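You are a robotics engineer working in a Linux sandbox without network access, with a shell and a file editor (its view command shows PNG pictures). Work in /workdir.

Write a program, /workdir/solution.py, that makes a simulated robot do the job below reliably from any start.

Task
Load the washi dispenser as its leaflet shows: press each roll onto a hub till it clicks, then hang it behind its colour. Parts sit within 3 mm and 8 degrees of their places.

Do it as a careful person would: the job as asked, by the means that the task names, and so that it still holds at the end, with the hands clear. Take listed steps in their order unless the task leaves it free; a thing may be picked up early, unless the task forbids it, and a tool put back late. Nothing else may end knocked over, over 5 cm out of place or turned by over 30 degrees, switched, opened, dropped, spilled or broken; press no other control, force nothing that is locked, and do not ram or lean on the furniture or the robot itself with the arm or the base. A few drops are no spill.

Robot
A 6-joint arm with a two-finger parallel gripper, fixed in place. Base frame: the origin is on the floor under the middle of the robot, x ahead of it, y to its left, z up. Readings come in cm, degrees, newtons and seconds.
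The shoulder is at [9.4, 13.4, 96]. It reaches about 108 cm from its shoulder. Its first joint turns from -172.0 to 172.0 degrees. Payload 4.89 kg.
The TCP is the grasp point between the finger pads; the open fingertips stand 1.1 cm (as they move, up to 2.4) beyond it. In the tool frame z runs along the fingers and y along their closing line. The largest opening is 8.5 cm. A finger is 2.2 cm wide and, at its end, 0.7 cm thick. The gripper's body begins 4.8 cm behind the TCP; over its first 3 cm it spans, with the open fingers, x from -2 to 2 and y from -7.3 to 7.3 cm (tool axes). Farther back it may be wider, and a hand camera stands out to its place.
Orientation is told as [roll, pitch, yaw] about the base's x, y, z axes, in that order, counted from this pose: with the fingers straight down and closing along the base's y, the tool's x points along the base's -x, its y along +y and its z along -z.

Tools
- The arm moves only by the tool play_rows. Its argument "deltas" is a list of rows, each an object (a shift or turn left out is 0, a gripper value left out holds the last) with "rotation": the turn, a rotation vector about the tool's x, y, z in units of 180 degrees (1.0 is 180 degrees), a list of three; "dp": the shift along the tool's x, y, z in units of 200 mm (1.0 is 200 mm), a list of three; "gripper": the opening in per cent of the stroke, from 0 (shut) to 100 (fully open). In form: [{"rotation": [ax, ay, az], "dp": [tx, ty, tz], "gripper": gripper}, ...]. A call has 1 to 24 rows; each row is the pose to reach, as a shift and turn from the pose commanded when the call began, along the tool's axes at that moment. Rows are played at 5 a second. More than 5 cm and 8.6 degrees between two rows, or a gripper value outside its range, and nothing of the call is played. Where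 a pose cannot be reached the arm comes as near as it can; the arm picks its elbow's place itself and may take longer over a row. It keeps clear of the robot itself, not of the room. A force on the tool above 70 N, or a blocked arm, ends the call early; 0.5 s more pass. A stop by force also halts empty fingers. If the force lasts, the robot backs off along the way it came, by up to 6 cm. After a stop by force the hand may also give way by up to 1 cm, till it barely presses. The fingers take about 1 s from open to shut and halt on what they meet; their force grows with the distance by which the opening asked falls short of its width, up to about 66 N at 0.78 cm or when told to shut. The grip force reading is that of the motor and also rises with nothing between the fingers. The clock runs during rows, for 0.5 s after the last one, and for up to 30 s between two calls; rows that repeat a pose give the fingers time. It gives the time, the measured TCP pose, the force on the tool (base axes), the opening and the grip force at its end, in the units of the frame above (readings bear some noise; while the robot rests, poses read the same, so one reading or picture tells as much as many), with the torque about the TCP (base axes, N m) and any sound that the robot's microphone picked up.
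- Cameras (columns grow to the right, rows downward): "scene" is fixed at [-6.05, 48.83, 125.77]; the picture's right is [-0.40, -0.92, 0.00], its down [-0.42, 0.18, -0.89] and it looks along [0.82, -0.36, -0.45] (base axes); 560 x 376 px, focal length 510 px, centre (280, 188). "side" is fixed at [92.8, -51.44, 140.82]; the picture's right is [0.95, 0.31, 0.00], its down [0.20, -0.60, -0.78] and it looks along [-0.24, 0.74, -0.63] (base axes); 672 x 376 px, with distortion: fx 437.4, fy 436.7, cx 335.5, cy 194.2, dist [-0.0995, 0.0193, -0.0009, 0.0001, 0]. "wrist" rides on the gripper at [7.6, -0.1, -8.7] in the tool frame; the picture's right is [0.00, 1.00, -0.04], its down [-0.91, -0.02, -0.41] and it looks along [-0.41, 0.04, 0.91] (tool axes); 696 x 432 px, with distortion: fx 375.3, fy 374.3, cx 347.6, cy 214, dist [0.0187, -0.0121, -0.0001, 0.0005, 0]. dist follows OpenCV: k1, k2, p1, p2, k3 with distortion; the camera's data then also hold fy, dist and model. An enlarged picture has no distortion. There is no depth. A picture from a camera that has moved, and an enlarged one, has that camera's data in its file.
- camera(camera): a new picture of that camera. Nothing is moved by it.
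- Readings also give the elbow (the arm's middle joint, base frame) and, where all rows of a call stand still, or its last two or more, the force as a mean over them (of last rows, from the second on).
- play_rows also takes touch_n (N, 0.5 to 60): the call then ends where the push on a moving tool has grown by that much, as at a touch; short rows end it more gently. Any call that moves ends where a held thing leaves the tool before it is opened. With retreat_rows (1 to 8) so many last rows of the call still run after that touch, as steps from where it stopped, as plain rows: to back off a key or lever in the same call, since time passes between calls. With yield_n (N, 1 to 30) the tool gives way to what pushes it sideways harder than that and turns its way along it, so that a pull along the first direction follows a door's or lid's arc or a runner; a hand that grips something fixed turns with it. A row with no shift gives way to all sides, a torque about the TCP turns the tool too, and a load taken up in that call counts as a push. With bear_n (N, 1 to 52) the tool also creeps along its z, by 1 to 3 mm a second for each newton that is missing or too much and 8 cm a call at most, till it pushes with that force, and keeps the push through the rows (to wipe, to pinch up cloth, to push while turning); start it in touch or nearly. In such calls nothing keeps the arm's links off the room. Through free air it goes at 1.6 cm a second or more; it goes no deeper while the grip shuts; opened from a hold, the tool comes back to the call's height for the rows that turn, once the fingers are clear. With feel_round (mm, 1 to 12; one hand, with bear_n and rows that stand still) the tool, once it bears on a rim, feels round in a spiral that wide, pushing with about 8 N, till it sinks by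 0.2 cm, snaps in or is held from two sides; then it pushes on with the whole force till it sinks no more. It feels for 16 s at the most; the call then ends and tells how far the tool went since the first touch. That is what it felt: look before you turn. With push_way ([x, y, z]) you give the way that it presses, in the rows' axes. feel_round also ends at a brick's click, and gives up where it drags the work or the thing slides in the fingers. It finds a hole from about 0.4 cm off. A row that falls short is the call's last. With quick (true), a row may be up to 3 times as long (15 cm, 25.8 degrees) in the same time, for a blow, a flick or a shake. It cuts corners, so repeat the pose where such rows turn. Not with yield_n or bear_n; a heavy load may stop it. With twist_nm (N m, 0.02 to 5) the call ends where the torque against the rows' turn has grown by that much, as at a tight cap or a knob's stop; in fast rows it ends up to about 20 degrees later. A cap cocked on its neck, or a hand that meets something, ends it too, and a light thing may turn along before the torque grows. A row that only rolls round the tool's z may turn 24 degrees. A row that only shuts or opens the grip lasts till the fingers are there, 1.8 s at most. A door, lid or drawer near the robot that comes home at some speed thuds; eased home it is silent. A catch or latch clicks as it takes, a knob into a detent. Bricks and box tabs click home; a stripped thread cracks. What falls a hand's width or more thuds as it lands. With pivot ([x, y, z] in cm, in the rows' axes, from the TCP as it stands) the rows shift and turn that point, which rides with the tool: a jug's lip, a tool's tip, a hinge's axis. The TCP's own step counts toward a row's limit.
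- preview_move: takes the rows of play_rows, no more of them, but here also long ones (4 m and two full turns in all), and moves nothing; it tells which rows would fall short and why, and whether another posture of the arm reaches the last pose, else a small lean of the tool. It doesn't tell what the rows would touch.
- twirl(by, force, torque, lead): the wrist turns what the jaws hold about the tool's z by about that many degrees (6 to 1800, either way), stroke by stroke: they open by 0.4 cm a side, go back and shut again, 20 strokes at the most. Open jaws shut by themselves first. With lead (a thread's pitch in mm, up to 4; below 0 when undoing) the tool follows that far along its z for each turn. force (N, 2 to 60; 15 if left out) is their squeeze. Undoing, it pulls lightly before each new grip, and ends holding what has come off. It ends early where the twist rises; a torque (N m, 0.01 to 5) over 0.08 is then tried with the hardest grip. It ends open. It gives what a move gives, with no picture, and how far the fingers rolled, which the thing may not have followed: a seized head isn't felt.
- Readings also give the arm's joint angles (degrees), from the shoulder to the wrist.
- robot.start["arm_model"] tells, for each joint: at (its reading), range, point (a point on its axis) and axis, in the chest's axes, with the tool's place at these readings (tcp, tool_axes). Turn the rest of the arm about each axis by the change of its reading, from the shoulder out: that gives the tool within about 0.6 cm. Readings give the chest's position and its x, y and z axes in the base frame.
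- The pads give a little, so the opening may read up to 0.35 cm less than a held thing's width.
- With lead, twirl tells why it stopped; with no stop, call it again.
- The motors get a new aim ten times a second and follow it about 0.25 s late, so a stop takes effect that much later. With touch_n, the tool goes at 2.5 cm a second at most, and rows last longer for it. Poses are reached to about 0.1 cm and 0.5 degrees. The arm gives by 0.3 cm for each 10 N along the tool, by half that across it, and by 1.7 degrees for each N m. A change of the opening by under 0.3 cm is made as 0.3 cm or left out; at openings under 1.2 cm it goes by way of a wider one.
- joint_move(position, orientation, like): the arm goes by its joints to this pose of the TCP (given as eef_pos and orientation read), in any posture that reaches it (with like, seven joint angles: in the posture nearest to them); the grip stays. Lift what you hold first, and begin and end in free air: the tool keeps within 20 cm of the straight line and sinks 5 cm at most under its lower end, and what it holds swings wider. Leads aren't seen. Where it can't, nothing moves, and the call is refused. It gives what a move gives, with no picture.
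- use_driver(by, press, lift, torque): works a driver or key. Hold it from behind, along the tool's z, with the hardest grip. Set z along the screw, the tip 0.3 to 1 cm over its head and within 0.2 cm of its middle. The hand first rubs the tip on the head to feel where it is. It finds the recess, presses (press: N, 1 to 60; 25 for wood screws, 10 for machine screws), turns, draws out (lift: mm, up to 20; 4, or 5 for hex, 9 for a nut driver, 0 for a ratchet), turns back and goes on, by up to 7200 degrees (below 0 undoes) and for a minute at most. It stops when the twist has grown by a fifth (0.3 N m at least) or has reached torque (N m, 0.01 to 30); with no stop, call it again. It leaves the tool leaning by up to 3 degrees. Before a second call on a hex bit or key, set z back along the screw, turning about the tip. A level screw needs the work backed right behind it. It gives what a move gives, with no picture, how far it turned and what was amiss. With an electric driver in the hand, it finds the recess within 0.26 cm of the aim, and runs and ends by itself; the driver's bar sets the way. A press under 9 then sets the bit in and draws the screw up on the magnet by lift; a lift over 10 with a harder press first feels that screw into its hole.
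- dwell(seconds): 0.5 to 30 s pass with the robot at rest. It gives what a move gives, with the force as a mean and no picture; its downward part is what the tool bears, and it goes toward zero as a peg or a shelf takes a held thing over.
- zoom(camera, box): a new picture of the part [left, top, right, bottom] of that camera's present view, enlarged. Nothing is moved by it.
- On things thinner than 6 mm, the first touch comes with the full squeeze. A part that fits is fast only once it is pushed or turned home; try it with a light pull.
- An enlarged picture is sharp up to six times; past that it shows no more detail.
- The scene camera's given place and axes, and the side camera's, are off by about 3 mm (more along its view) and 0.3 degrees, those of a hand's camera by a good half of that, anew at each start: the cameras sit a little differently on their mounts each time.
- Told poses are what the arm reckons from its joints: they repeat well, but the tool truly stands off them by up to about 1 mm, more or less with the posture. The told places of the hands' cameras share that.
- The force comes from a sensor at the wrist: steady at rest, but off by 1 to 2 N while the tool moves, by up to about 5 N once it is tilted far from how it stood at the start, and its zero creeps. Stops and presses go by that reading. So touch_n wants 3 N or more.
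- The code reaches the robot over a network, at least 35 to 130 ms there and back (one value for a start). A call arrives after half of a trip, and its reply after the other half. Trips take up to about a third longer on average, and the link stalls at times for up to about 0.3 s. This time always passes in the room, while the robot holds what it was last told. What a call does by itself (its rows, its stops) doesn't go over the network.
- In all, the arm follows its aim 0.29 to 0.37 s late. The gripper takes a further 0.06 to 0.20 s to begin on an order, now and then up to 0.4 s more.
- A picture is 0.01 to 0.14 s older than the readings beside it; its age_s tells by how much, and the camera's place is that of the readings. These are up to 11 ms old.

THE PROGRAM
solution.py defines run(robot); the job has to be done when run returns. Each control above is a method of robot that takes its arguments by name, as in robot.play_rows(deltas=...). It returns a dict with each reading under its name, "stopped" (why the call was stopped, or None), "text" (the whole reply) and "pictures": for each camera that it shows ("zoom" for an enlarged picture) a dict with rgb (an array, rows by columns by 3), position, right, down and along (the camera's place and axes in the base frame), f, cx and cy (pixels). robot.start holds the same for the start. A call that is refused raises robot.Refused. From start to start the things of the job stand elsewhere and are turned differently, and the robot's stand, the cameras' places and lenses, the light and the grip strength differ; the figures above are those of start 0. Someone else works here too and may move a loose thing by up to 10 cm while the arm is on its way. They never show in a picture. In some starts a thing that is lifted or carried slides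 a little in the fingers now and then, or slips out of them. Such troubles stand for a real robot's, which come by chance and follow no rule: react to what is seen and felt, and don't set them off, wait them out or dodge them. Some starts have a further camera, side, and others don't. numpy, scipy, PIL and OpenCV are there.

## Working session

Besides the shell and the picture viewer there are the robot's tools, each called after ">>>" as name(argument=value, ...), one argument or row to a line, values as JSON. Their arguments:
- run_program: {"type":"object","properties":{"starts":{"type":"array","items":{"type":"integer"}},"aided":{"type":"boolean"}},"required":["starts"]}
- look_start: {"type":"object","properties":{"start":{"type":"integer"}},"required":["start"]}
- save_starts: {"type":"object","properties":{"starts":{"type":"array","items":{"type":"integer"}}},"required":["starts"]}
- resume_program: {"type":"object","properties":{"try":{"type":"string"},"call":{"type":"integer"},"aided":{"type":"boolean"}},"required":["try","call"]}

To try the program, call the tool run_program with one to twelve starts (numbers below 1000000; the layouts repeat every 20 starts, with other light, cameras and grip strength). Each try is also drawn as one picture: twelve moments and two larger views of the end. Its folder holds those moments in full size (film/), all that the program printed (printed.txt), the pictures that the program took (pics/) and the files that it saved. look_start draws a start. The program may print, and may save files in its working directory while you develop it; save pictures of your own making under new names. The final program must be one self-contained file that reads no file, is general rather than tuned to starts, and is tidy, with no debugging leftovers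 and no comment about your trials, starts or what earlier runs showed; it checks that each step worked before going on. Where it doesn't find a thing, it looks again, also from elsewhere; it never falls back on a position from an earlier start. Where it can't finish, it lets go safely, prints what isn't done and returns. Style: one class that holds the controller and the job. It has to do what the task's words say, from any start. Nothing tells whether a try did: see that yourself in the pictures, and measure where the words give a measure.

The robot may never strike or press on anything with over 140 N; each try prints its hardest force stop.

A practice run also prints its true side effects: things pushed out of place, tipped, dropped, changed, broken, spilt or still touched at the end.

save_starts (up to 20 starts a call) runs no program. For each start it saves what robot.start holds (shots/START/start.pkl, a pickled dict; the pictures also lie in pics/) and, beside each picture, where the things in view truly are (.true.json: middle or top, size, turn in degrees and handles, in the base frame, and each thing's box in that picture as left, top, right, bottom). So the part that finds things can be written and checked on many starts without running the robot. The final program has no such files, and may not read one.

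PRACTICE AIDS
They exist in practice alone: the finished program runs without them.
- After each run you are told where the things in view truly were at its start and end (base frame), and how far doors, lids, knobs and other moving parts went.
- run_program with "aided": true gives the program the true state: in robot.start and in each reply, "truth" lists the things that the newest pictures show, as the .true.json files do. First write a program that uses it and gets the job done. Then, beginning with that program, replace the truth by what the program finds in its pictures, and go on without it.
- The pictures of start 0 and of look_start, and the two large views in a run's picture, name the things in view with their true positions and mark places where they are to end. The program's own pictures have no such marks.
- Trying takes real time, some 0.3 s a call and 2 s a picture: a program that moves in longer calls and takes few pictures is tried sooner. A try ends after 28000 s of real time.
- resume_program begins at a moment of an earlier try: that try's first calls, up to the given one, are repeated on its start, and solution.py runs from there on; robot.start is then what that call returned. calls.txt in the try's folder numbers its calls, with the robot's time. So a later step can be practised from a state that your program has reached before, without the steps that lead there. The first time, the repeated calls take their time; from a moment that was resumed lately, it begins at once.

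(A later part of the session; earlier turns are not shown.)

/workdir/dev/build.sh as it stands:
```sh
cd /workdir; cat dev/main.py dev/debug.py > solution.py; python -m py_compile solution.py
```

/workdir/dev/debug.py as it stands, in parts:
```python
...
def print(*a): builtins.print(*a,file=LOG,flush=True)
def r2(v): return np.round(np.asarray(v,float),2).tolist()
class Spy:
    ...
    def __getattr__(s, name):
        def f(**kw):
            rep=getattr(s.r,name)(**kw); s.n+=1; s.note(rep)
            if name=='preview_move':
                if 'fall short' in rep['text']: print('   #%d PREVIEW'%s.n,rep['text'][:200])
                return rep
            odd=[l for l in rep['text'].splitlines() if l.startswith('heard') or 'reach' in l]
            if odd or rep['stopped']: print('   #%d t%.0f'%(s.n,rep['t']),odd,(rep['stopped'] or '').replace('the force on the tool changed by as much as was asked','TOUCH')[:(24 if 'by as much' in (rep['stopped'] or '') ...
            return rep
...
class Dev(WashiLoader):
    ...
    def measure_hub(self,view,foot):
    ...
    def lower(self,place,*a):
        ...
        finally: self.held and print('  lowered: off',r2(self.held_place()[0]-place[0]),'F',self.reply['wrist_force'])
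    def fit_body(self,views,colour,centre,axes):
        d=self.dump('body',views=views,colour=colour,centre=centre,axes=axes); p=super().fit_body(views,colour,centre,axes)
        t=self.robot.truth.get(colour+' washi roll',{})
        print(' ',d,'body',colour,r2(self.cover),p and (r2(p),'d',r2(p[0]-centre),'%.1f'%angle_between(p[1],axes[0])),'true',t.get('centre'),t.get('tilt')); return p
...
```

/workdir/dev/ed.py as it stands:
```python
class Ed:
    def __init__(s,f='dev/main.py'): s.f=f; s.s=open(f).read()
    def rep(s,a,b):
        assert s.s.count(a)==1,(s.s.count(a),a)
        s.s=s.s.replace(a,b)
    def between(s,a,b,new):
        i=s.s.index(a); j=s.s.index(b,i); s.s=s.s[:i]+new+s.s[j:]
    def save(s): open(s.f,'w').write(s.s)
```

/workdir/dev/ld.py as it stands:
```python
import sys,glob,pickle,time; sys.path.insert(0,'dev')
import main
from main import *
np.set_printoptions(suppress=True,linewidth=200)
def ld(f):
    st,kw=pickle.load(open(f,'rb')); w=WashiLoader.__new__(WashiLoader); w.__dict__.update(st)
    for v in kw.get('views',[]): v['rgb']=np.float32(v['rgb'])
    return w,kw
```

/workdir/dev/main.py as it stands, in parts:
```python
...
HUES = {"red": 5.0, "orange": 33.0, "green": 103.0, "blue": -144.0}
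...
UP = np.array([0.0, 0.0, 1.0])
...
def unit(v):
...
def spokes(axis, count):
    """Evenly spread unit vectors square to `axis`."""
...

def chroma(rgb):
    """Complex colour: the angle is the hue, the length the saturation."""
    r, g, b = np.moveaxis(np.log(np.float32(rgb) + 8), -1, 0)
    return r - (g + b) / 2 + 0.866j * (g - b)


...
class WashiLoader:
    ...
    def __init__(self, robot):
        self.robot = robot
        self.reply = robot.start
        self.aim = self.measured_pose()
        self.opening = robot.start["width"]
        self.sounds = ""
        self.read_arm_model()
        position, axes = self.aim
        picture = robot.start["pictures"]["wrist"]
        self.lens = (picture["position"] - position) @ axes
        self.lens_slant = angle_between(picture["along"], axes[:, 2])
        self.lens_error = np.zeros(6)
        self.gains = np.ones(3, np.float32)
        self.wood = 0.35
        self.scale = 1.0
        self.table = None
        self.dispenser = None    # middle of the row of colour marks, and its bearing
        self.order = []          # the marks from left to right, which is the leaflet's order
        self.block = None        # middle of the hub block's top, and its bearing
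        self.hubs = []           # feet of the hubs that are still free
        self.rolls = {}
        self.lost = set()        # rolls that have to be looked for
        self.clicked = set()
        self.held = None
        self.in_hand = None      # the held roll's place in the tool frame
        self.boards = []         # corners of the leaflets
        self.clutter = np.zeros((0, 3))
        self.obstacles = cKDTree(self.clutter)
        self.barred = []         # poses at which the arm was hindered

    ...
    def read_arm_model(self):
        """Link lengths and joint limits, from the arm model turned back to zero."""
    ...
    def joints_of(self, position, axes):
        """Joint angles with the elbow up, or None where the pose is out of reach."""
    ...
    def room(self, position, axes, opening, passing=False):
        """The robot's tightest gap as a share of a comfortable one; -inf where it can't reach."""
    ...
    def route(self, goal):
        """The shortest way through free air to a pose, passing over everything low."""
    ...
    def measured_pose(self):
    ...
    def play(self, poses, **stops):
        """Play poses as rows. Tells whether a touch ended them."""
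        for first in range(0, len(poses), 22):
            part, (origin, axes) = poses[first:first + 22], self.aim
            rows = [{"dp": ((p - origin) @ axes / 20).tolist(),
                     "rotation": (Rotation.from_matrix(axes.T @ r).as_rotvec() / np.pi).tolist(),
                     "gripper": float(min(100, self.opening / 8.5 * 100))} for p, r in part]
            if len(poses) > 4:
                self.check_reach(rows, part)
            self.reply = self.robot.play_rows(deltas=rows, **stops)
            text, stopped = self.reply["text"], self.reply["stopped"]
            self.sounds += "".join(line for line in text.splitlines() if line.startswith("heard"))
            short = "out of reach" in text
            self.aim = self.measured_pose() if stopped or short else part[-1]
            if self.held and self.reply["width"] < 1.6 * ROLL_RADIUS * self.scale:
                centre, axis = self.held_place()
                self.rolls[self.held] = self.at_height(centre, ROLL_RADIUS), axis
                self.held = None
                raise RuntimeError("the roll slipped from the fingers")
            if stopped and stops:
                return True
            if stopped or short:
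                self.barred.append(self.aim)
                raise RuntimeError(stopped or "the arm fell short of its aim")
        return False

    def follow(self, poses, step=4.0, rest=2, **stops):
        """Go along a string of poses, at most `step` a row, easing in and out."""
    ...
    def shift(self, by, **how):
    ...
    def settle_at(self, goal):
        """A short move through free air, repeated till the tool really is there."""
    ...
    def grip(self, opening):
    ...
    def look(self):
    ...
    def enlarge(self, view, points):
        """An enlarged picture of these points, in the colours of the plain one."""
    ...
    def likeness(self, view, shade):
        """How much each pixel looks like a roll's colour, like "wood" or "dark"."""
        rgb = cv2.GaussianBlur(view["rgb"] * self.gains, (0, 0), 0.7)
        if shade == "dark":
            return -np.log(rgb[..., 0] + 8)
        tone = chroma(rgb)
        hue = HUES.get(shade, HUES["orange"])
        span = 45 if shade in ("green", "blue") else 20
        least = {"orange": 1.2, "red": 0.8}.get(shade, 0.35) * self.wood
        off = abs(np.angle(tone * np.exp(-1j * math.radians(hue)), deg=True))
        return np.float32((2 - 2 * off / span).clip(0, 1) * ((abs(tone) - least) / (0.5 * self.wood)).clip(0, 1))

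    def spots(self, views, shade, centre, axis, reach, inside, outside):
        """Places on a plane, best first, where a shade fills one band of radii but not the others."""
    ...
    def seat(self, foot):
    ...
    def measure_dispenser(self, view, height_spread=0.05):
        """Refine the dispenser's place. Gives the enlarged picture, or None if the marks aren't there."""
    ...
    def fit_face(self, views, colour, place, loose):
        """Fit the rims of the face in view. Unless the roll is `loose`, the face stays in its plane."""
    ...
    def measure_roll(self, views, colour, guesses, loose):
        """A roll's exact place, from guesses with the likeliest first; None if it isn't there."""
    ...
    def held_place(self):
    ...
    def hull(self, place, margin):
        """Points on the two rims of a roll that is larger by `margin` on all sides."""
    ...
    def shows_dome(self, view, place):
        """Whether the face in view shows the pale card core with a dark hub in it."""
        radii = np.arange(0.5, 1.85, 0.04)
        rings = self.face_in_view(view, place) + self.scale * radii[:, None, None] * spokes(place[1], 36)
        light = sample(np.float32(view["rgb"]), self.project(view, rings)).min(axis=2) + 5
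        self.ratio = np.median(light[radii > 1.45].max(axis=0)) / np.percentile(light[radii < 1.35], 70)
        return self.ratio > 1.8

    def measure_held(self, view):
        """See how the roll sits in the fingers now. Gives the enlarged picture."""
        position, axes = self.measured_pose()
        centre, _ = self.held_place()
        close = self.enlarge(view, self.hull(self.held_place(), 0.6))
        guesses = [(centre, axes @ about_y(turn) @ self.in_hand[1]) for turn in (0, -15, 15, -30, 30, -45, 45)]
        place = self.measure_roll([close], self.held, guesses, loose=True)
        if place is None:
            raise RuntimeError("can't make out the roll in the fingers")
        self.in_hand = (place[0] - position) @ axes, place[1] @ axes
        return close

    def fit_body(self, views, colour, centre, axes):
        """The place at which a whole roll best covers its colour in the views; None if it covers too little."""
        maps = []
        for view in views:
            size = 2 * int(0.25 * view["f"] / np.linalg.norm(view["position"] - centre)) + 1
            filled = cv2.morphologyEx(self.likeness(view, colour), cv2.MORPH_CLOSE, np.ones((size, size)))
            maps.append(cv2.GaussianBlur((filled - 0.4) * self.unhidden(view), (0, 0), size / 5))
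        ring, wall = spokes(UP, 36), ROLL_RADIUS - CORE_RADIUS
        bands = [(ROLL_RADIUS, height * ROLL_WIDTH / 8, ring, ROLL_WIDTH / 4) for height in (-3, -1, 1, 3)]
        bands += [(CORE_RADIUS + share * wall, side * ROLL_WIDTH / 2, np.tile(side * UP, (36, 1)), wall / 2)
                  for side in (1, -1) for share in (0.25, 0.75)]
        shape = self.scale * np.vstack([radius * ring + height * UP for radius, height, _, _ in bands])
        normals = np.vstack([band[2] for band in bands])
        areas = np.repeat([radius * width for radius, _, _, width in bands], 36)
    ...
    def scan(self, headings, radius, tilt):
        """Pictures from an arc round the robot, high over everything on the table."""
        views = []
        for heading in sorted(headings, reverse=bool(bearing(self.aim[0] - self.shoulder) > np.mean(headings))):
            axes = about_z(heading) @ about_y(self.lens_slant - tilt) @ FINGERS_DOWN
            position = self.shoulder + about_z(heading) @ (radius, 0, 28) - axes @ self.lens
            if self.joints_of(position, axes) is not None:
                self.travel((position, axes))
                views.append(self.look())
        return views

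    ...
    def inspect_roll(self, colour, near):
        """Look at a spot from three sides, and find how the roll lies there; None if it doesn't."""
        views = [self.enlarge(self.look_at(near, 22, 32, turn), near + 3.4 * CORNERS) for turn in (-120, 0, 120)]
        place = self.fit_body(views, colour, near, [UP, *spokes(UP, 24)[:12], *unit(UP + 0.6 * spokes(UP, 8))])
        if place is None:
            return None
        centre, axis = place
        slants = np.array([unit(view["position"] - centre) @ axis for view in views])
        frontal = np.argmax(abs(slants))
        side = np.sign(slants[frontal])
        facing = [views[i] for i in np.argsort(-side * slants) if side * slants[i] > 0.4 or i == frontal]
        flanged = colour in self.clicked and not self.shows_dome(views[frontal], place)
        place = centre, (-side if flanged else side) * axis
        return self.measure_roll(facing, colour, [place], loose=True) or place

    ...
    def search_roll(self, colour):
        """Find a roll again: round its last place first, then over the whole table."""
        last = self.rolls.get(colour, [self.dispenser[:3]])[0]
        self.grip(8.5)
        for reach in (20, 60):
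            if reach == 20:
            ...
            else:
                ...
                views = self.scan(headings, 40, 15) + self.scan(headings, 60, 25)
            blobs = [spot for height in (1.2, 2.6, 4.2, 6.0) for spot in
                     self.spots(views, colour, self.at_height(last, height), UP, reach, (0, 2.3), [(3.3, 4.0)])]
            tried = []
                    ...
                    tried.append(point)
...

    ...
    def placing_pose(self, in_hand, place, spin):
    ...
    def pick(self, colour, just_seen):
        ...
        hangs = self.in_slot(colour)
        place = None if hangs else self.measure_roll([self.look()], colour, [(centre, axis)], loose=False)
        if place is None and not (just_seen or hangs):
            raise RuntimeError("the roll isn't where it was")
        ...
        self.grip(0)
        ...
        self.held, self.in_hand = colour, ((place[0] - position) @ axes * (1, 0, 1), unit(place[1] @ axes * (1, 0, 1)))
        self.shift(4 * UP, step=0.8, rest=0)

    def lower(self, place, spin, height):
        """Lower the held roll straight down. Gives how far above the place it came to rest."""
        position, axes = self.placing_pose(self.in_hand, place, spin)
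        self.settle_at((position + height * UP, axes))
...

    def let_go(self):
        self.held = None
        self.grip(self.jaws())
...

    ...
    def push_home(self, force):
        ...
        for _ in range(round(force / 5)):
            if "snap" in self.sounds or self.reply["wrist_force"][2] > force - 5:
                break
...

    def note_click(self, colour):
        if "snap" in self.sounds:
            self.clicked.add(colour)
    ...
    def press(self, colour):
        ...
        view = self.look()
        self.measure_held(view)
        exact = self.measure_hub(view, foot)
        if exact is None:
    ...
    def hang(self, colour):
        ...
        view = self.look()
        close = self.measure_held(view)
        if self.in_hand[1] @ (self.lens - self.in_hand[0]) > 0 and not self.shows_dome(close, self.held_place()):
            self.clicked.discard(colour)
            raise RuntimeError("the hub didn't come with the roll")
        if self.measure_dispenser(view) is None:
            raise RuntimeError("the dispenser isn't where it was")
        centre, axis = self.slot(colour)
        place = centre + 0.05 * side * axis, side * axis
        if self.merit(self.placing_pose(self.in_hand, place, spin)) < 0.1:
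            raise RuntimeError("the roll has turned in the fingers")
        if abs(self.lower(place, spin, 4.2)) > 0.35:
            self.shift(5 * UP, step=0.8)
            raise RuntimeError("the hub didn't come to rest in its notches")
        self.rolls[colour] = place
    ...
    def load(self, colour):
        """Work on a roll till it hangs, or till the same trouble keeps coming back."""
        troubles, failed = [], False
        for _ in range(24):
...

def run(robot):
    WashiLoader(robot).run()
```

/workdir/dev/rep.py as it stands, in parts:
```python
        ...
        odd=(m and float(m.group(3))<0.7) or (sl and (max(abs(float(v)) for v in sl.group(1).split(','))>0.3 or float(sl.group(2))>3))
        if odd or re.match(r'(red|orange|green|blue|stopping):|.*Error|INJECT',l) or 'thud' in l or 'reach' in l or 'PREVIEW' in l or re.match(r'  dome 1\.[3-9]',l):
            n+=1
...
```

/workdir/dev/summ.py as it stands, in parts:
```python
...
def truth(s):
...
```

```bash
cd /workdir; grep calib runs/017*/log.txt | cut -c10-200; cat > dev/t7.py <<'E'
from ld import *
for f in sorted(glob.glob('runs/017_start7/d*_roll.pkl')):
    w,k=ld(f)
    if k['loose']: continue
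    p=w.measure_roll(**k) or k['guesses'][0]
    a,ag=w.fit_face(k['views'],k['colour'],p,False); b,bg=w.fit_face(k['views'],k['colour'],p,True)
    print(f[9:-9],k['colour'],round(ag,2),round(bg,2),np.round(b[0]-a[0],2),np.round(b[1],3),'eye',np.round(k['views'][0]['position']-a[0],1))
E
python dev/t7.py; python dev/v2.py 017_start7/d20 017_start7/d36 017_start7/d39 >/dev/null
```

```text
start11/log.txt:calib True 1.0 disp [78.97, -11.7, 75.68, -14.27] s 0.9455 table 72.51 lens [-0.07, 0.18, -0.01, 0.08, -0.04, -0.04] true ([72.5, 77.6], [13.2, 9.2, 5.1], -14.0)
start14/log.txt:calib True 1.0 disp [71.71, -18.78, 76.65, 47.62] s 0.9414 table 73.48 lens [-0.02, -0.04, -0.07, 0.01, -0.03, -0.07] true ([73.4, 78.5], [13.2, 9.1, 5.1], 47.0)
start3/log.txt:calib True 1.0 disp [78.54, 12.94, 76.1, -7.67] s 0.9665 table 72.86 lens [0.09, 0.01, -0.39, -0.0, 0.22, -0.11] true ([72.8, 78.1], [13.5, 9.4, 5.2], -8.0)
start5/log.txt:calib True 1.0 disp [63.76, 30.22, 77.05, 16.94] s 0.9802 table 73.76 lens [0.08, -0.08, 0.07, 0.21, 0.03, 0.05] true ([73.8, 79.1], [13.7, 9.5, 5.3], 17.0)
start7/log.txt:calib True 1.0 disp [78.74, -16.8, 75.73, 36.48] s 0.9636 table 72.50 lens [-0.07, 0.11, 0.23, 0.05, -0.0, -0.08] true ([72.6, 77.8], [13.5, 9.4, 5.2], 36.0)
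start7/d09 red 0.96 0.98 [ 0.   -0.02  0.05] [-0.003 -0.006  1.   ] eye [-0.1 -7.7 18. ]
start7/d12 red 0.68 0.95 [-0.03 -0.13  0.2 ] [0.007 0.004 1.   ] eye [-3.3 -8.8 17.1]
start7/d17 orange 0.93 0.97 [-0.01  0.02  0.06] [ 0.007 -0.005  1.   ] eye [-1.6  7.8 18. ]
start7/d20 orange 0.64 0.95 [-0.05 -0.21  0.31] [ 0.002 -0.001  1.   ] eye [-1.9 -9.1 17.1]
start7/d25 green 0.98 0.97 [0.03 0.04 0.13] [-0.021 -0.022  1.   ] eye [ 3.1  4.2 19.2]
start7/d28 green 0.68 0.93 [ 0.13 -0.12  0.26] [-0.01  0.01  1.  ] eye [ 6.1 -5.  17.9]
start7/d33 blue 0.82 0.82 [-0.1  -0.    0.21] [0.011 0.015 1.   ] eye [-7.4  2.6 17.9]
start7/d36 blue 0.58 0.74 [-0.05 -0.08  0.13] [-0.001 -0.006  1.   ] eye [-4.6 -7.8 17.1]
start7/d39 blue 0.61 0.68 [-0.05 -0.09  0.14] [ 0.001 -0.004  1.   ] eye [-5.  -7.9 17. ]
```

View /workdir/dev/o.png

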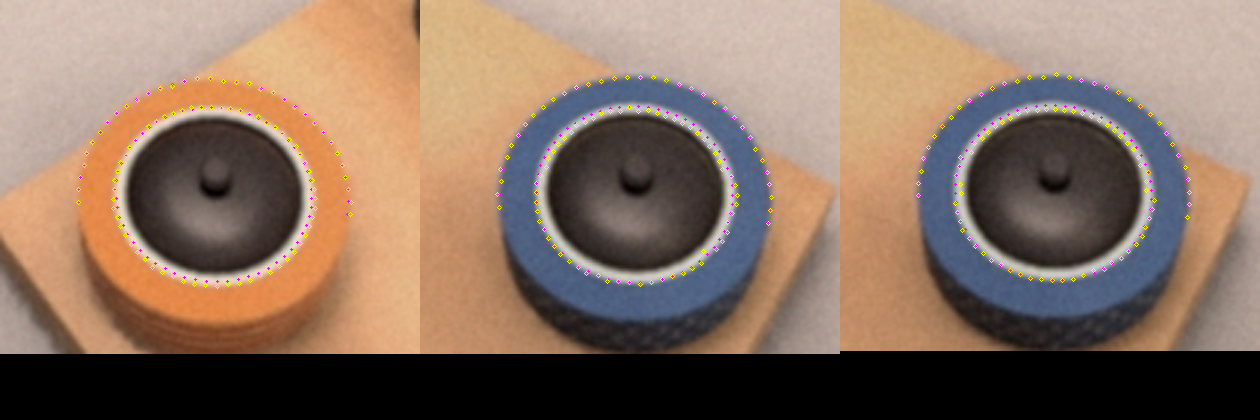

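```bash
cd /workdir; python - <<'E'
import sys; sys.path.insert(0,'dev')
from ed import Ed
e=Ed()
e.s=e.s.replace("self.clicked","self.on_hub")
e.rep("""        self.on_hub = set()
""","""        self.on_hub = set()      # rolls that carry a hub
        self.clicked = {}        # whether the last sound from a roll's hub was a click
        self.in_work = None
""")
e.rep("""        self.sounds = ""
        self.read_arm_model()""","""        self.read_arm_model()""")
e.rep("""            self.sounds += "".join(line for line in text.splitlines() if line.startswith("heard"))
""","""            for sound in re.findall("heard.*(snap|pop)", text):
                self.clicked[self.in_work] = sound == "snap"
""")
e.rep("""if "snap" in self.sounds or self.reply""","""if self.clicked[self.in_work] or self.reply""")
e.rep("""if "snap" in self.sounds:""","""if self.clicked[colour]:""")
e.s=e.s.replace('''        self.sounds = ""\n''','')
e.rep("self.clicked = {}        # whether the last sound from a roll's hub was a click","self.clicked = dict.fromkeys(HUES, False)")
e.rep("""            self.on_hub.discard(colour)
""","""            self.on_hub.discard(colour)
            self.clicked[colour] = False
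""")
e.rep("troubles, failed = [], False","self.in_work, troubles, failed = colour, [], False")
e.rep("            if self.joints_of(position, axes) is not None:\n","            if self.room(position, axes, self.reply[\"width\"], True) > 1.2:\n")
e.rep("""        place = None if hangs else self.measure_roll([self.look()], colour, [(centre, axis)], loose=False)
""","""        close = self.enlarge(self.look(), self.hull((centre, axis), 1.2))
        place = None if hangs else self.measure_roll([close], colour, [(centre, axis)], loose=False)
""")
e.rep("exact = self.measure_hub(view, foot)","exact = self.measure_hub(self.enlarge(view, self.hull(self.seat(foot), 1.2)), foot)")
e.rep("""    def let_go(self):
""","""    def ease_into_notches(self, place, spin):
        \"\"\"Lower the held roll till its pins lie deep in the notches. Tells whether they got there.

        A knock can spring the hub from the roll, so the flange is kept off its upright on the way in,
        and the last part goes in small steps that give way to whatever the hub brushes.
        \"\"\"
        (position, axes), domeward = self.placing_pose(self.in_hand, place, spin), place[1]
        self.settle_at((position + 4.0 * UP + 0.1 * domeward, axes))
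        if self.follow([(position + 2.5 * UP + 0.1 * domeward, axes)], step=0.12, touch_n=3.5):
            return False
        unloaded, height = np.array(self.reply["wrist_force"]), 1.9
        for _ in range(14):
            self.aim = self.measured_pose()
            self.play([(position + height * UP, axes)] * 3)
            push = self.reply["wrist_force"] - unloaded
            brushed = np.linalg.norm(push) > 1.0
            if height < (0.8 if brushed else 0.3) or push[2] > 4:
                break
            if brushed:
                position = position + 0.06 * unit(push) * (1, 1, 0)
            height -= 0.05 if brushed else 0.28
        return height < 0.8

    def let_go(self):
""")
e.rep("""        place = centre + 0.05 * side * axis, side * axis
""","""        place = centre, side * axis
""")
e.rep("""        if abs(self.lower(place, spin, 4.2)) > 0.35:
            self.shift(5 * UP, step=0.8)
            raise RuntimeError("the hub didn't come to rest in its notches")""","""        if not self.ease_into_notches(place, spin):
            self.shift(5 * UP, step=0.8)
            raise RuntimeError("the hub didn't go into its notches")""")
e.rep("""return (colour in self.on_hub - self.lost and colour != self.held
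""","""return (self.clicked[colour] and colour not in self.lost and colour != self.held
""")
e.save()
d=Ed('dev/debug.py')
d.rep("if 'fall short' in rep['text']:","if 'fall short' in rep['text'] or 'heard' in rep['text']:")
d.rep("""    def fit_body(""","""    def ease_into_notches(self,place,spin):
        self.trace=[]; self.tp=place
        try: return super().ease_into_notches(place,spin)
        finally: print('  eased',' '.join(self.trace[-9:])); self.tp=None
    tp=None
    def play(self,poses,**k):
        r=super().play(poses,**k)
        if self.tp and self.held:
            A=np.array([self.tp[1],np.cross(UP,self.tp[1]),UP]); self.trace.append('%.2f(%.1f,%.1f,%.1f)'%((self.held_place()[0]-self.tp[0])[2],*(A@self.reply['wrist_force'])))
        return r
    def fit_body(""")
d.save()
r=Ed('dev/rep.py'); r.rep("'thud' in l","'thud' in l or 'pop' in l"); r.save()
E
sh dev/build.sh
```

```text
(no output)
```

>>> run_program(
  starts=[4,11,0,1],
  aided=true,
)

```text
start 4: the program ran to its end; ended at 474 s after 372 calls; force stops 0; side effects: none; picture: runs/019_start4/film.png
truly, at the start (base frame, cm): washi dispenser middle [35.6, -52.9, 75.8], turned -41.0 degrees; tape hub middle [29.4, -27.3, 75.8], turned 64.0 degrees; tape hub middle [37.5, -29.0, 75.8], turned -46.0 degrees; tape hub middle [27.7, -35.3, 75.8], turned 165.0 degrees; tape hub middle [35.7, -37.1, 75.8], turned -81.0 degrees; red washi roll middle [28.2, -73.4, 73.8], turned 62.0 degrees; orange washi roll middle [22.5, -79.9, 73.8], turned -150.0 degrees; green washi roll middle [49.6, -85.2, 73.8], turned 120.0 degrees; blue washi roll middle [23.6, -66.4, 73.8], turned 137.0 degrees; letter o block middle [53.7, -18.2, 74.5], turned -103.0 degrees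; hub block middle [32.6, -32.2, 74.0], turned -102.0 degrees; dispenser leaflet middle [65.2, -47.3, 86.7], turned -78.0 degrees; locking collar middle [43.4, -6.4, 73.6], turned -117.0 degrees; letter r block middle [53.0, -4.3, 74.4], turned -101.0 degrees; letter v block middle [54.3, 5.6, 74.5], turned -95.0 degrees
truly, at the end (base frame, cm): washi dispenser middle [35.5, -52.8, 75.8], turned -41.0 degrees; tape hub middle [35.1, -50.8, 77.4], turned 49.0 degrees; tape hub middle [40.0, -55.0, 77.4], turned -131.0 degrees; tape hub middle [32.7, -48.8, 77.4], turned 49.0 degrees; tape hub middle [37.6, -52.8, 77.4], turned 49.0 degrees; red washi roll middle [32.7, -48.8, 77.4], turned -131.0 degrees; orange washi roll middle [35.1, -50.8, 77.4], turned -131.0 degrees; green washi roll middle [37.6, -52.8, 77.4], turned 49.0 degrees; blue washi roll middle [40.0, -55.0, 77.4], turned 49.0 degrees; hub block middle [32.6, -32.2, 74.0], turned -102.0 degrees; dispenser leaflet middle [65.2, -47.3, 86.7], turned -78.0 degrees; letter o block middle [53.7, -18.2, 74.5], turned -103.0 degrees

start 11: the program ran to its end; ended at 588 s after 454 calls; force stops 0; side effects: none; picture: runs/019_start11/film.png
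truly, at the start (base frame, cm): washi dispenser middle [79.8, -8.0, 75.0], turned -14.0 degrees; tape hub middle [63.3, 8.4, 75.0], turned -120.0 degrees; tape hub middle [70.1, 12.3, 75.0], turned 178.0 degrees; tape hub middle [67.2, 1.6, 75.0], turned -76.0 degrees; tape hub middle [73.9, 5.5, 75.0], turned -75.0 degrees; red washi roll middle [101.5, -23.1, 73.2], turned 127.0 degrees; orange washi roll middle [91.0, -18.4, 73.2], turned -49.0 degrees; green washi roll middle [82.9, -26.8, 73.2], turned -143.0 degrees; blue washi roll middle [93.7, -31.6, 73.2], turned 148.0 degrees; hub block middle [68.6, 6.9, 73.3], turned -60.0 degrees; locking collar middle [43.6, 27.5, 72.9], turned -86.0 degrees; letter o block middle [51.0, 34.6, 73.8], turned -54.0 degrees; letter r block middle [47.9, 40.9, 73.9], turned -64.0 degrees
truly, at the end (base frame, cm): washi dispenser middle [79.8, -8.2, 75.0], turned -15.0 degrees; tape hub middle [78.7, -6.6, 76.5], turned 75.0 degrees; tape hub middle [81.6, -7.4, 76.5], turned 75.0 degrees; tape hub middle [75.8, -5.9, 76.5], turned -105.0 degrees; tape hub middle [84.6, -8.1, 76.5], turned -105.0 degrees; red washi roll middle [75.8, -5.9, 76.5], turned -105.0 degrees; orange washi roll middle [78.7, -6.6, 76.5], turned 75.0 degrees; green washi roll middle [81.6, -7.4, 76.5], turned 75.0 degrees; blue washi roll middle [84.6, -8.1, 76.5], turned 75.0 degrees; hub block middle [68.7, 7.0, 73.3], turned -60.0 degrees; dispenser leaflet middle [98.0, 12.7, 86.7], turned -53.0 degrees

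start 0: the program ran to its end; ended at 512 s after 407 calls; force stops 0; side effects: none; picture: runs/019_start0/film.png
truly, at the start (base frame, cm): washi dispenser middle [74.0, 19.8, 75.9], turned -117.0 degrees; tape hub middle [46.5, 33.6, 75.9], turned 167.0 degrees; tape hub middle [51.3, 39.8, 75.9], turned 77.0 degrees; tape hub middle [52.7, 28.7, 75.9], turned -31.0 degrees; tape hub middle [57.6, 35.0, 75.9], turned 86.0 degrees; red washi roll middle [100.0, 10.8, 74.1], turned 134.0 degrees; orange washi roll middle [78.5, -1.3, 74.1], turned -164.0 degrees; green washi roll middle [89.4, -6.5, 74.1], turned -57.0 degrees; blue washi roll middle [84.8, 9.4, 74.1], turned 138.0 degrees
truly, at the end (base frame, cm): washi dispenser middle [74.0, 19.8, 75.9], turned -117.0 degrees; tape hub middle [74.4, 17.8, 77.5], turned -27.0 degrees; tape hub middle [73.1, 15.2, 77.5], turned -28.0 degrees; tape hub middle [77.2, 23.3, 77.5], turned 153.0 degrees; tape hub middle [75.8, 20.6, 77.5], turned 153.0 degrees; red washi roll middle [77.2, 23.3, 77.5], turned 153.0 degrees; orange washi roll middle [75.8, 20.6, 77.5], turned -27.0 degrees; green washi roll middle [74.4, 17.8, 77.5], turned 153.0 degrees; blue washi roll middle [73.1, 15.2, 77.5], turned 152.0 degrees; dispenser leaflet middle [88.9, 42.4, 86.5], turned -51.0 degrees; hub block middle [52.0, 34.3, 74.2], turned -38.0 degrees

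start 1: the program ran to its end; ended at 1276 s after 1053 calls; force stops 0; side effects: none; picture: runs/019_start1/film.png
truly, at the start (base frame, cm): washi dispenser middle [69.6, -18.9, 75.9], turned -59.0 degrees; tape hub middle [43.0, -4.7, 75.9], turned -147.0 degrees; tape hub middle [50.5, -1.9, 75.9], turned 17.0 degrees; tape hub middle [45.8, -12.2, 75.9], turned 72.0 degrees; tape hub middle [53.3, -9.4, 75.9], turned -74.0 degrees; red washi roll middle [83.4, -29.0, 73.9], turned 83.0 degrees; orange washi roll middle [79.1, -45.9, 73.9], turned -124.0 degrees; green washi roll middle [74.6, -38.0, 73.9], turned 69.0 degrees; blue washi roll middle [87.5, -35.0, 73.9], turned -51.0 degrees; hub block middle [48.2, -7.1, 74.1], turned -70.0 degrees; locking collar middle [35.9, 17.9, 73.7], turned -28.0 degrees
truly, at the end (base frame, cm): washi dispenser middle [69.6, -18.9, 75.9], turned -59.0 degrees; tape hub middle [71.4, -19.6, 77.4], turned 31.0 degrees; tape hub middle [73.0, -22.2, 77.4], turned 31.0 degrees; tape hub middle [68.3, -14.2, 77.4], turned -149.0 degrees; tape hub middle [53.2, -9.4, 75.9], turned -76.0 degrees; red washi roll middle [68.3, -14.2, 77.4], turned -149.0 degrees; orange washi roll middle [53.2, -9.4, 75.9], turned -34.0 degrees; green washi roll middle [71.4, -19.6, 77.4], turned 31.0 degrees; blue washi roll middle [73.0, -22.2, 77.4], turned -149.0 degrees; dispenser leaflet middle [95.2, -7.8, 86.7], turned -32.0 degrees; hub block middle [48.2, -7.1, 74.1], turned -70.0 degrees
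```

```bash
cd /workdir; python dev/rep.py 019 10; grep -h eased runs/019_start{11,4}/log.txt | cut -c1-220; grep -n "" runs/019_start1/log.txt | sed -n 26,56p | cut -c1-150
```

```text
== 019_start0 all four rolls are hung t ['453'] 
   44 green: the fingers didnt close on the roll
== 019_start1 not done: the rolls orange are not hung t ['572'] 
   20 dome 1.93
   37 dome 1.66
   38 orange: the hub didnt come with the roll
   47 orange: the roll didnt go over the hub
   56 orange: the roll didnt go over the hub
   65 orange: the roll didnt go over the hub
   74 orange: the roll didnt go over the hub
   122 orange: the roll is nowhere to be seen
   129 orange: the roll is nowhere to be seen
   136 orange: the roll is nowhere to be seen
== 019_start11 all four rolls are hung t ['523'] 
== 019_start4 all four rolls are hung t ['407'] 
  eased 4.08(-0.7,1.2,-0.8) 2.48(-1.0,1.0,-0.8) 1.89(-0.2,0.4,-1.4) 1.87(-0.2,1.0,-1.0) 1.58(-0.3,0.8,-1.0) 1.29(-1.3,0.1,-0.5) 1.05(-0.4,0.5,-0.4) 0.67(-0.1,1.2,-1.1) 0.53(-0.6,2.5,-0.4)
  eased 3.99(-0.0,0.1,-1.1) 3.99(-0.7,0.1,-1.1) 3.98(-0.5,0.6,-1.0) 2.50(-0.5,0.3,-1.1) 1.93(-0.4,0.4,-0.5) 1.60(-0.7,0.3,-0.8) 1.37(-0.8,0.1,-0.5) 1.06(-0.6,0.4,-0.6) 0.72(-0.3,1.3,-0.8)
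  eased 1.94(-0.1,-0.1,-0.5) 1.82(0.6,-0.0,0.0) 1.58(0.9,0.4,-0.4) 1.26(0.5,0.1,0.1) 1.07(1.4,-0.3,0.0) 0.89(0.7,-0.3,0.1) 0.89(0.3,0.1,0.0) 0.68(0.1,0.1,-0.1) 0.34(0.4,2.8,0.7)
  eased 4.07(0.1,-0.5,-0.1) 3.95(-0.1,-0.5,-1.0) 4.04(0.2,-0.3,-0.8) 2.52(0.0,-0.1,-0.3) 1.86(-0.1,0.1,-0.5) 1.58(-0.3,-0.1,-0.3) 1.40(0.5,-0.2,-1.0) 1.04(-0.3,0.0,-1.1) 0.70(-2.3,-0.4,-0.3)
  eased 4.00(0.4,0.7,-0.1) 3.99(-0.1,0.1,-0.3) 4.01(0.7,0.3,0.1) 2.45(0.4,0.4,-0.5) 1.91(0.6,-0.2,-0.3) 1.59(0.4,0.2,0.0) 1.40(0.5,0.1,-0.3) 1.03(0.1,0.3,0.1) 0.74(0.6,-0.5,0.0)
  eased 2.47(0.5,-0.1,0.2) 1.86(0.2,-0.3,0.5) 1.67(-0.7,-0.5,0.1) 1.56(2.5,-0.3,-0.2) 1.44(1.2,-0.1,-0.3) 1.34(0.5,-0.3,-0.1) 0.91(0.6,-0.5,-0.1) 0.67(0.6,-0.6,-0.1) 0.38(-0.3,0.7,-0.2)
  eased 2.47(-0.5,-0.5,0.4) 1.86(0.3,-1.0,-0.3) 1.86(0.3,-0.7,-0.1) 1.66(-0.8,0.3,0.8) 1.24(-0.3,-0.5,0.5) 0.94(-0.3,-0.6,-0.5) 0.79(0.3,-0.2,0.0) 0.47(-0.5,-0.3,-0.4) 0.17(-0.1,-0.6,0.6)
  eased 4.02(0.2,-0.2,0.1) 4.00(0.3,-0.3,-0.2) 2.54(-0.6,-0.7,0.1) 1.88(-1.0,-0.7,0.4) 1.54(0.0,-0.9,0.2) 1.36(-0.1,-0.9,0.0) 1.06(-0.2,0.1,0.0) 0.84(0.3,-0.7,-0.3) 0.43(-0.7,0.5,0.0)
  eased 2.45(-0.1,-1.0,0.4) 1.93(-0.2,-0.4,-0.6) 1.85(0.3,-0.8,-0.1) 1.49(-0.5,-0.7,-0.1) 1.42(-0.2,-0.3,-0.4) 1.21(-0.1,-0.8,-0.3) 0.90(0.5,-0.3,0.3) 0.69(-0.5,-0.5,-0.1) 0.39(-0.3,-2.0,-1.2)
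  eased 1.81(-0.1,-0.8,0.5) 1.84(-0.6,-0.0,-0.9) 1.76(0.1,-0.2,-0.5) 1.46(-0.9,-0.0,-0.5) 1.48(1.2,-0.0,0.0) 1.08(0.8,-0.8,-0.2) 0.86(1.7,-0.3,0.2) 0.90(-0.1,-0.6,-0.3) 0.47(-0.5,-0.4,0.7)
26:PICK orange #150 t184
27:  d17 roll orange  1.0 ([79.07, -45.87, 73.91], 'd', [0.11, 0.03, 0.01], '0.0') true [79.1, -45.9, 73.9]
28:  in hand [[0.01, -0.0, 1.74], [-0.0, 0.0, -1.0]] w 4.48
29:  d18 roll orange loose 1.0 ([53.22, -9.4, 87.96], 'd', [0.01, -0.05, 0.05], '0.5') true [53.2, -9.3, 87.9]
30:  d19 hub 1.0 ([53.21, -9.46, 74.91], [0.13, -0.04, 0.0])
31:   #171 t212 [] stopped in row 15: TOUCH F [0.5, -0.4, 1.5] w 4.48
32:  lowered: off [-0.07, -0.01, 0.2] F [0.5, -0.4, 1.5]
33:   #174 t214 ['heard: snap']  F [-0.1, 0.7, 13.3] w 4.48
34:PICK orange #178 t220
35:  d20 roll orange  1.0 ([53.11, -9.36, 75.81], 'd', [-0.1, 0.09, 0.01], '0.0') true [53.2, -9.4, 75.9]
36:  in hand [[-0.77, -0.0, 1.36], [0.9, 0.0, -0.43]] w 4.48
37:  d21 roll orange loose 1.0 ([69.93, -16.94, 83.87], 'd', [0.08, -0.04, 0.11], '0.3') true [69.9, -16.9, 83.9]
38:  dome 1.66
39:orange: the hub didn't come with the roll
40:  d22 disp 1.0 [-0.0, -0.0, 0.01, 0.07]
41:  d23 roll orange loose 1.0 ([56.78, 5.53, 81.53], 'd', [-0.05, -0.01, 0.05], '0.2') true [56.8, 5.5, 81.5]
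42:  d24 hub 1.0 ([50.48, -1.99, 74.91], [-0.0, 0.05, -0.0])
43:   #227 t284 [] stopped in row 4: TOUCH; F [-2.7, -1.4, 2.1] w 4.48
44:   #229 t285 [] stopped in row 4: TOUCH; F [-2.8, -1.6, 3.0] w 4.48
45:   #231 t287 [] stopped in row 4: TOUCH; F [-3.1, -2.0, 3.4] w 4.48
46:   #233 t288 [] stopped in row 4: TOUCH; F [-3.3, -1.9, 2.9] w 4.48
47:  lowered: off [-0.02, -0.03, 2.96] F [-3.3, -1.9, 2.9]
48:orange: the roll didn't go over the hub
49:  d25 disp 1.0 [-0.0, 0.04, 0.01, -0.23]
50:  d26 roll orange loose 1.0 ([56.96, 5.71, 81.38], 'd', [0.03, 0.02, -0.02], '0.1') true [56.9, 5.7, 81.3]
51:  d27 hub 1.0 ([50.53, -1.98, 74.91], [0.0, -0.0, -0.0])
52:   #262 t324 [] stopped in row 4: TOUCH; F [-2.9, -1.8, 2.2] w 4.48
53:   #264 t326 [] stopped in row 3: TOUCH; F [-2.9, -1.6, 2.9] w 4.48
54:   #266 t327 [] stopped in row 4: TOUCH; F [-2.9, -1.8, 3.3] w 4.48
55:   #268 t329 [] stopped in row 4: TOUCH; F [-3.0, -2.1, 3.7] w 4.48
56:  lowered: off [0.07, 0.03, 2.91] F [-3.0, -2.1, 3.7]
```

```bash
cd /workdir; grep -n "" runs/019_start1/log.txt | sed -n 112,123p | cut -c1-150; cat > dev/v1.py <<'E'
from ld import *
rows=[]
for a in sys.argv[1:]:
    f,i=a.split(':'); w,k=ld(glob.glob('runs/'+f+'*')[0]); v=k['views'][int(i)]
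    rows.append(np.vstack([v['rgb'].clip(0,255),np.repeat(w.likeness(v,k['colour'])[...,None],3,2)*255]))
print(w.wood,w.gains)
cv2.imwrite('dev/o.png',cv2.resize(np.uint8(np.hstack(rows))[...,::-1],None,fx=0.55,fy=0.55,interpolation=cv2.INTER_AREA))
E
ls runs/019_start1/*body* | sed -n 8,10p
```

```text
112:  d50 disp 1.0 [0.02, 0.01, 0.01, -0.39]
113:  d51 body red [0.51, -0.4] ([[68.21, -14.19, 77.23], [0.52, -0.85, 0.0]], 'd', [0.01, 0.15, -0.03], '0.3') true [68.3, -14.2, 77.4] 90
114:  d52 body orange [-0.4, -0.36] None true [53.2, -9.4, 75.9] 0
115:  d53 body green [0.55, -0.4] ([[71.4, -19.6, 77.14], [0.51, -0.86, 0.0]], 'd', [-0.0, 0.04, -0.12], '0.2') true [71.4, -19.6, 77.4] 90
116:  d54 body blue [0.5, -0.4] ([[73.09, -22.38, 77.29], [0.51, -0.86, 0.1]], 'd', [0.09, -0.09, 0.02], '5.6') true [73.0, -22.2, 77.4] 90
117:  d55 body orange [0.55, -0.09] None true [53.2, -9.4, 75.9] 0
118:  d56 body orange [0.56, 0.22] None true [53.2, -9.4, 75.9] 0
119:  d57 body orange [0.48, 0.22] None true [53.2, -9.4, 75.9] 0
120:  d58 body orange [0.55, -0.08] None true [53.2, -9.4, 75.9] 0
121:  d59 body orange [0.57, 0.21] None true [53.2, -9.4, 75.9] 0
122:  d60 body orange [0.57, 0.36] None true [53.2, -9.4, 75.9] 0
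123:orange: the roll is nowhere to be seen
runs/019_start1/d55_body.pkl
runs/019_start1/d56_body.pkl
runs/019_start1/d57_body.pkl
```

```bash
cd /workdir; python dev/v1.py 019_start1/d55:0 019_start1/d55:1 019_start1/d55:2
```

```text
0.3540472388267517 [0.96130955 0.998004   1.0431373 ]
```

View /workdir/dev/o.png

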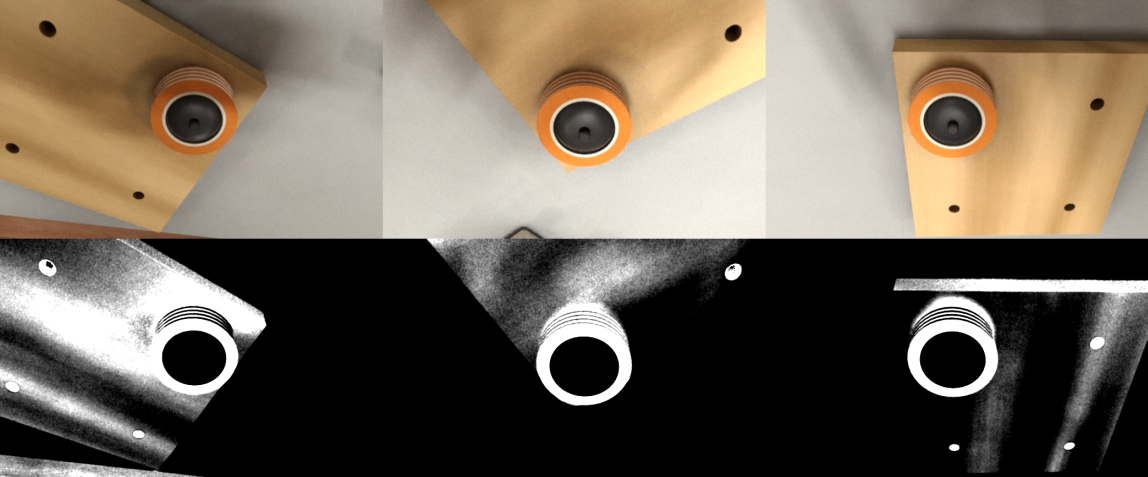

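```bash
cd /workdir; python - <<'E'
import sys; sys.path.insert(0,'dev')
from ed import Ed
e=Ed()
e.rep('''        """How much each pixel looks like a roll's colour, like "wood" or "dark"."""''','''        """How much each pixel looks like a roll's colour, like "pure orange", "wood" or "dark"."""''')
e.rep('''{"orange": 1.2, "red": 0.8}''','''{"pure orange": 2.0, "orange": 1.2, "red": 0.8}''')
e.rep('''def chroma(rgb):''','''def shades(colour):
    """The shades to try for a roll: only its purity tells orange from wood."""
    return ["orange", "pure orange"] if colour == "orange" else [colour]


def chroma(rgb):''')
e.rep('''    def fit_body(self, views, colour, centre, axes):
        """The place at which a whole roll best covers its colour in the views; None if it covers too little."""''',
'''    def fit_body(self, views, shade, centre, axes):
        """The place at which a whole roll best covers a shade in the views; None if the match is poor."""''')
e.rep("cv2.morphologyEx(self.likeness(view, colour)","cv2.morphologyEx(self.likeness(view, shade)")
e.rep("""        place = self.fit_body(views, colour, near, [UP, *spokes(UP, 24)[:12], *unit(UP + 0.6 * spokes(UP, 8))])
""","""        axes = [UP, *spokes(UP, 24)[:12], *unit(UP + 0.6 * spokes(UP, 8))]
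        place = next(filter(None, (self.fit_body(views, shade, near, axes) for shade in shades(colour))), None)
""")
e.rep("""            blobs = [spot for height in (1.2, 2.6, 4.2, 6.0) for spot in
                     self.spots(views, colour, self.at_height""","""            blobs = [spot for shade, height in itertools.product(shades(colour), (1.2, 2.6, 4.2, 6.0)) for spot in
                     self.spots(views, shade, self.at_height""")
e.between("        close = self.measure_held(view)\n","        if self.measure_dispenser(view) is None:\n            raise RuntimeError(\"the dispenser isn't","        self.measure_held(view)\n")
e.rep('''"""See how the roll sits in the fingers now. Gives the enlarged picture."""''','''"""See how the roll sits in the fingers now."""''')
e.rep("""place[1] @ axes
        return close
""","""place[1] @ axes
""")
e.rep("""        self.shift(4 * UP, step=0.8, rest=0)
""","""        self.shift(4 * UP, step=0.8, rest=0)
        if colour in self.on_hub and not self.clicked[colour] and place[1][2] > 0.9:
            self.on_hub.discard(colour)
            raise RuntimeError("the hub didn't come with the roll")
""")
e.rep("""(position + height * UP, axes)] * 3)""","""(position + height * UP, axes)] * 4)""")
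e.rep("np.linalg.norm(push) > 1.0","np.linalg.norm(push) > 1.2")
e.rep("radii = np.arange(0.5, 1.85, 0.04)","radii = np.arange(0.5, 1.8, 0.04)")
e.rep("np.percentile(light[radii < 1.35], 70)\n        return self.ratio > 1.8","np.median(light[radii < 1.35])\n        return self.ratio > 1.55")
e.save()
d=Ed('dev/debug.py')
d.rep("t=self.robot.truth.get(colour+' washi roll',{})","t=self.robot.truth.get(colour.split()[-1]+' washi roll',{})")
d.rep("""def run(robot):
    try: Dev(Spy(robot)).run()""","""INJECT={}
class Inj(Dev):
    def __init__(self,robot):
        super().__init__(robot); self.rng=np.random.default_rng(int(abs(sum(robot.start['eef_pos']))*100)+INJECT.get('seed',0)); self.did=set()
    def travel(self,goal):
        key=(self.held,self.held in self.on_hub)
        if self.held and key in INJECT.get('drop',()) and key not in self.did:
            self.did.add(key); poses=self.route(goal); n=self.rng.integers(1,len(poses)+1)
            self.follow(poses[:n]); h,self.held=self.held,None; print('INJECT drop',key,n,len(poses),r2(self.held_place()),'#%d'%self.robot.n)
            self.grip(5.6); self.held=h; self.grip(0)
        super().travel(goal)
    def push_home(self,force):
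        if self.held in INJECT.get('nopush',()): print('INJECT nopush'); return
        super().push_home(force)
def run(robot):
    try: Inj(Spy(robot)).run()""")
d.save()
E
cat > dev/build.sh <<'E'
cd /workdir; cat dev/main.py dev/debug.py > solution.py; [ -n "$1" ] && echo "INJECT.update($1)" >> solution.py; python -m py_compile solution.py
E
sh dev/build.sh "drop=[('red',True),('orange',False),('green',True)],nopush=['red','blue']"
```

```text
(no output)
```

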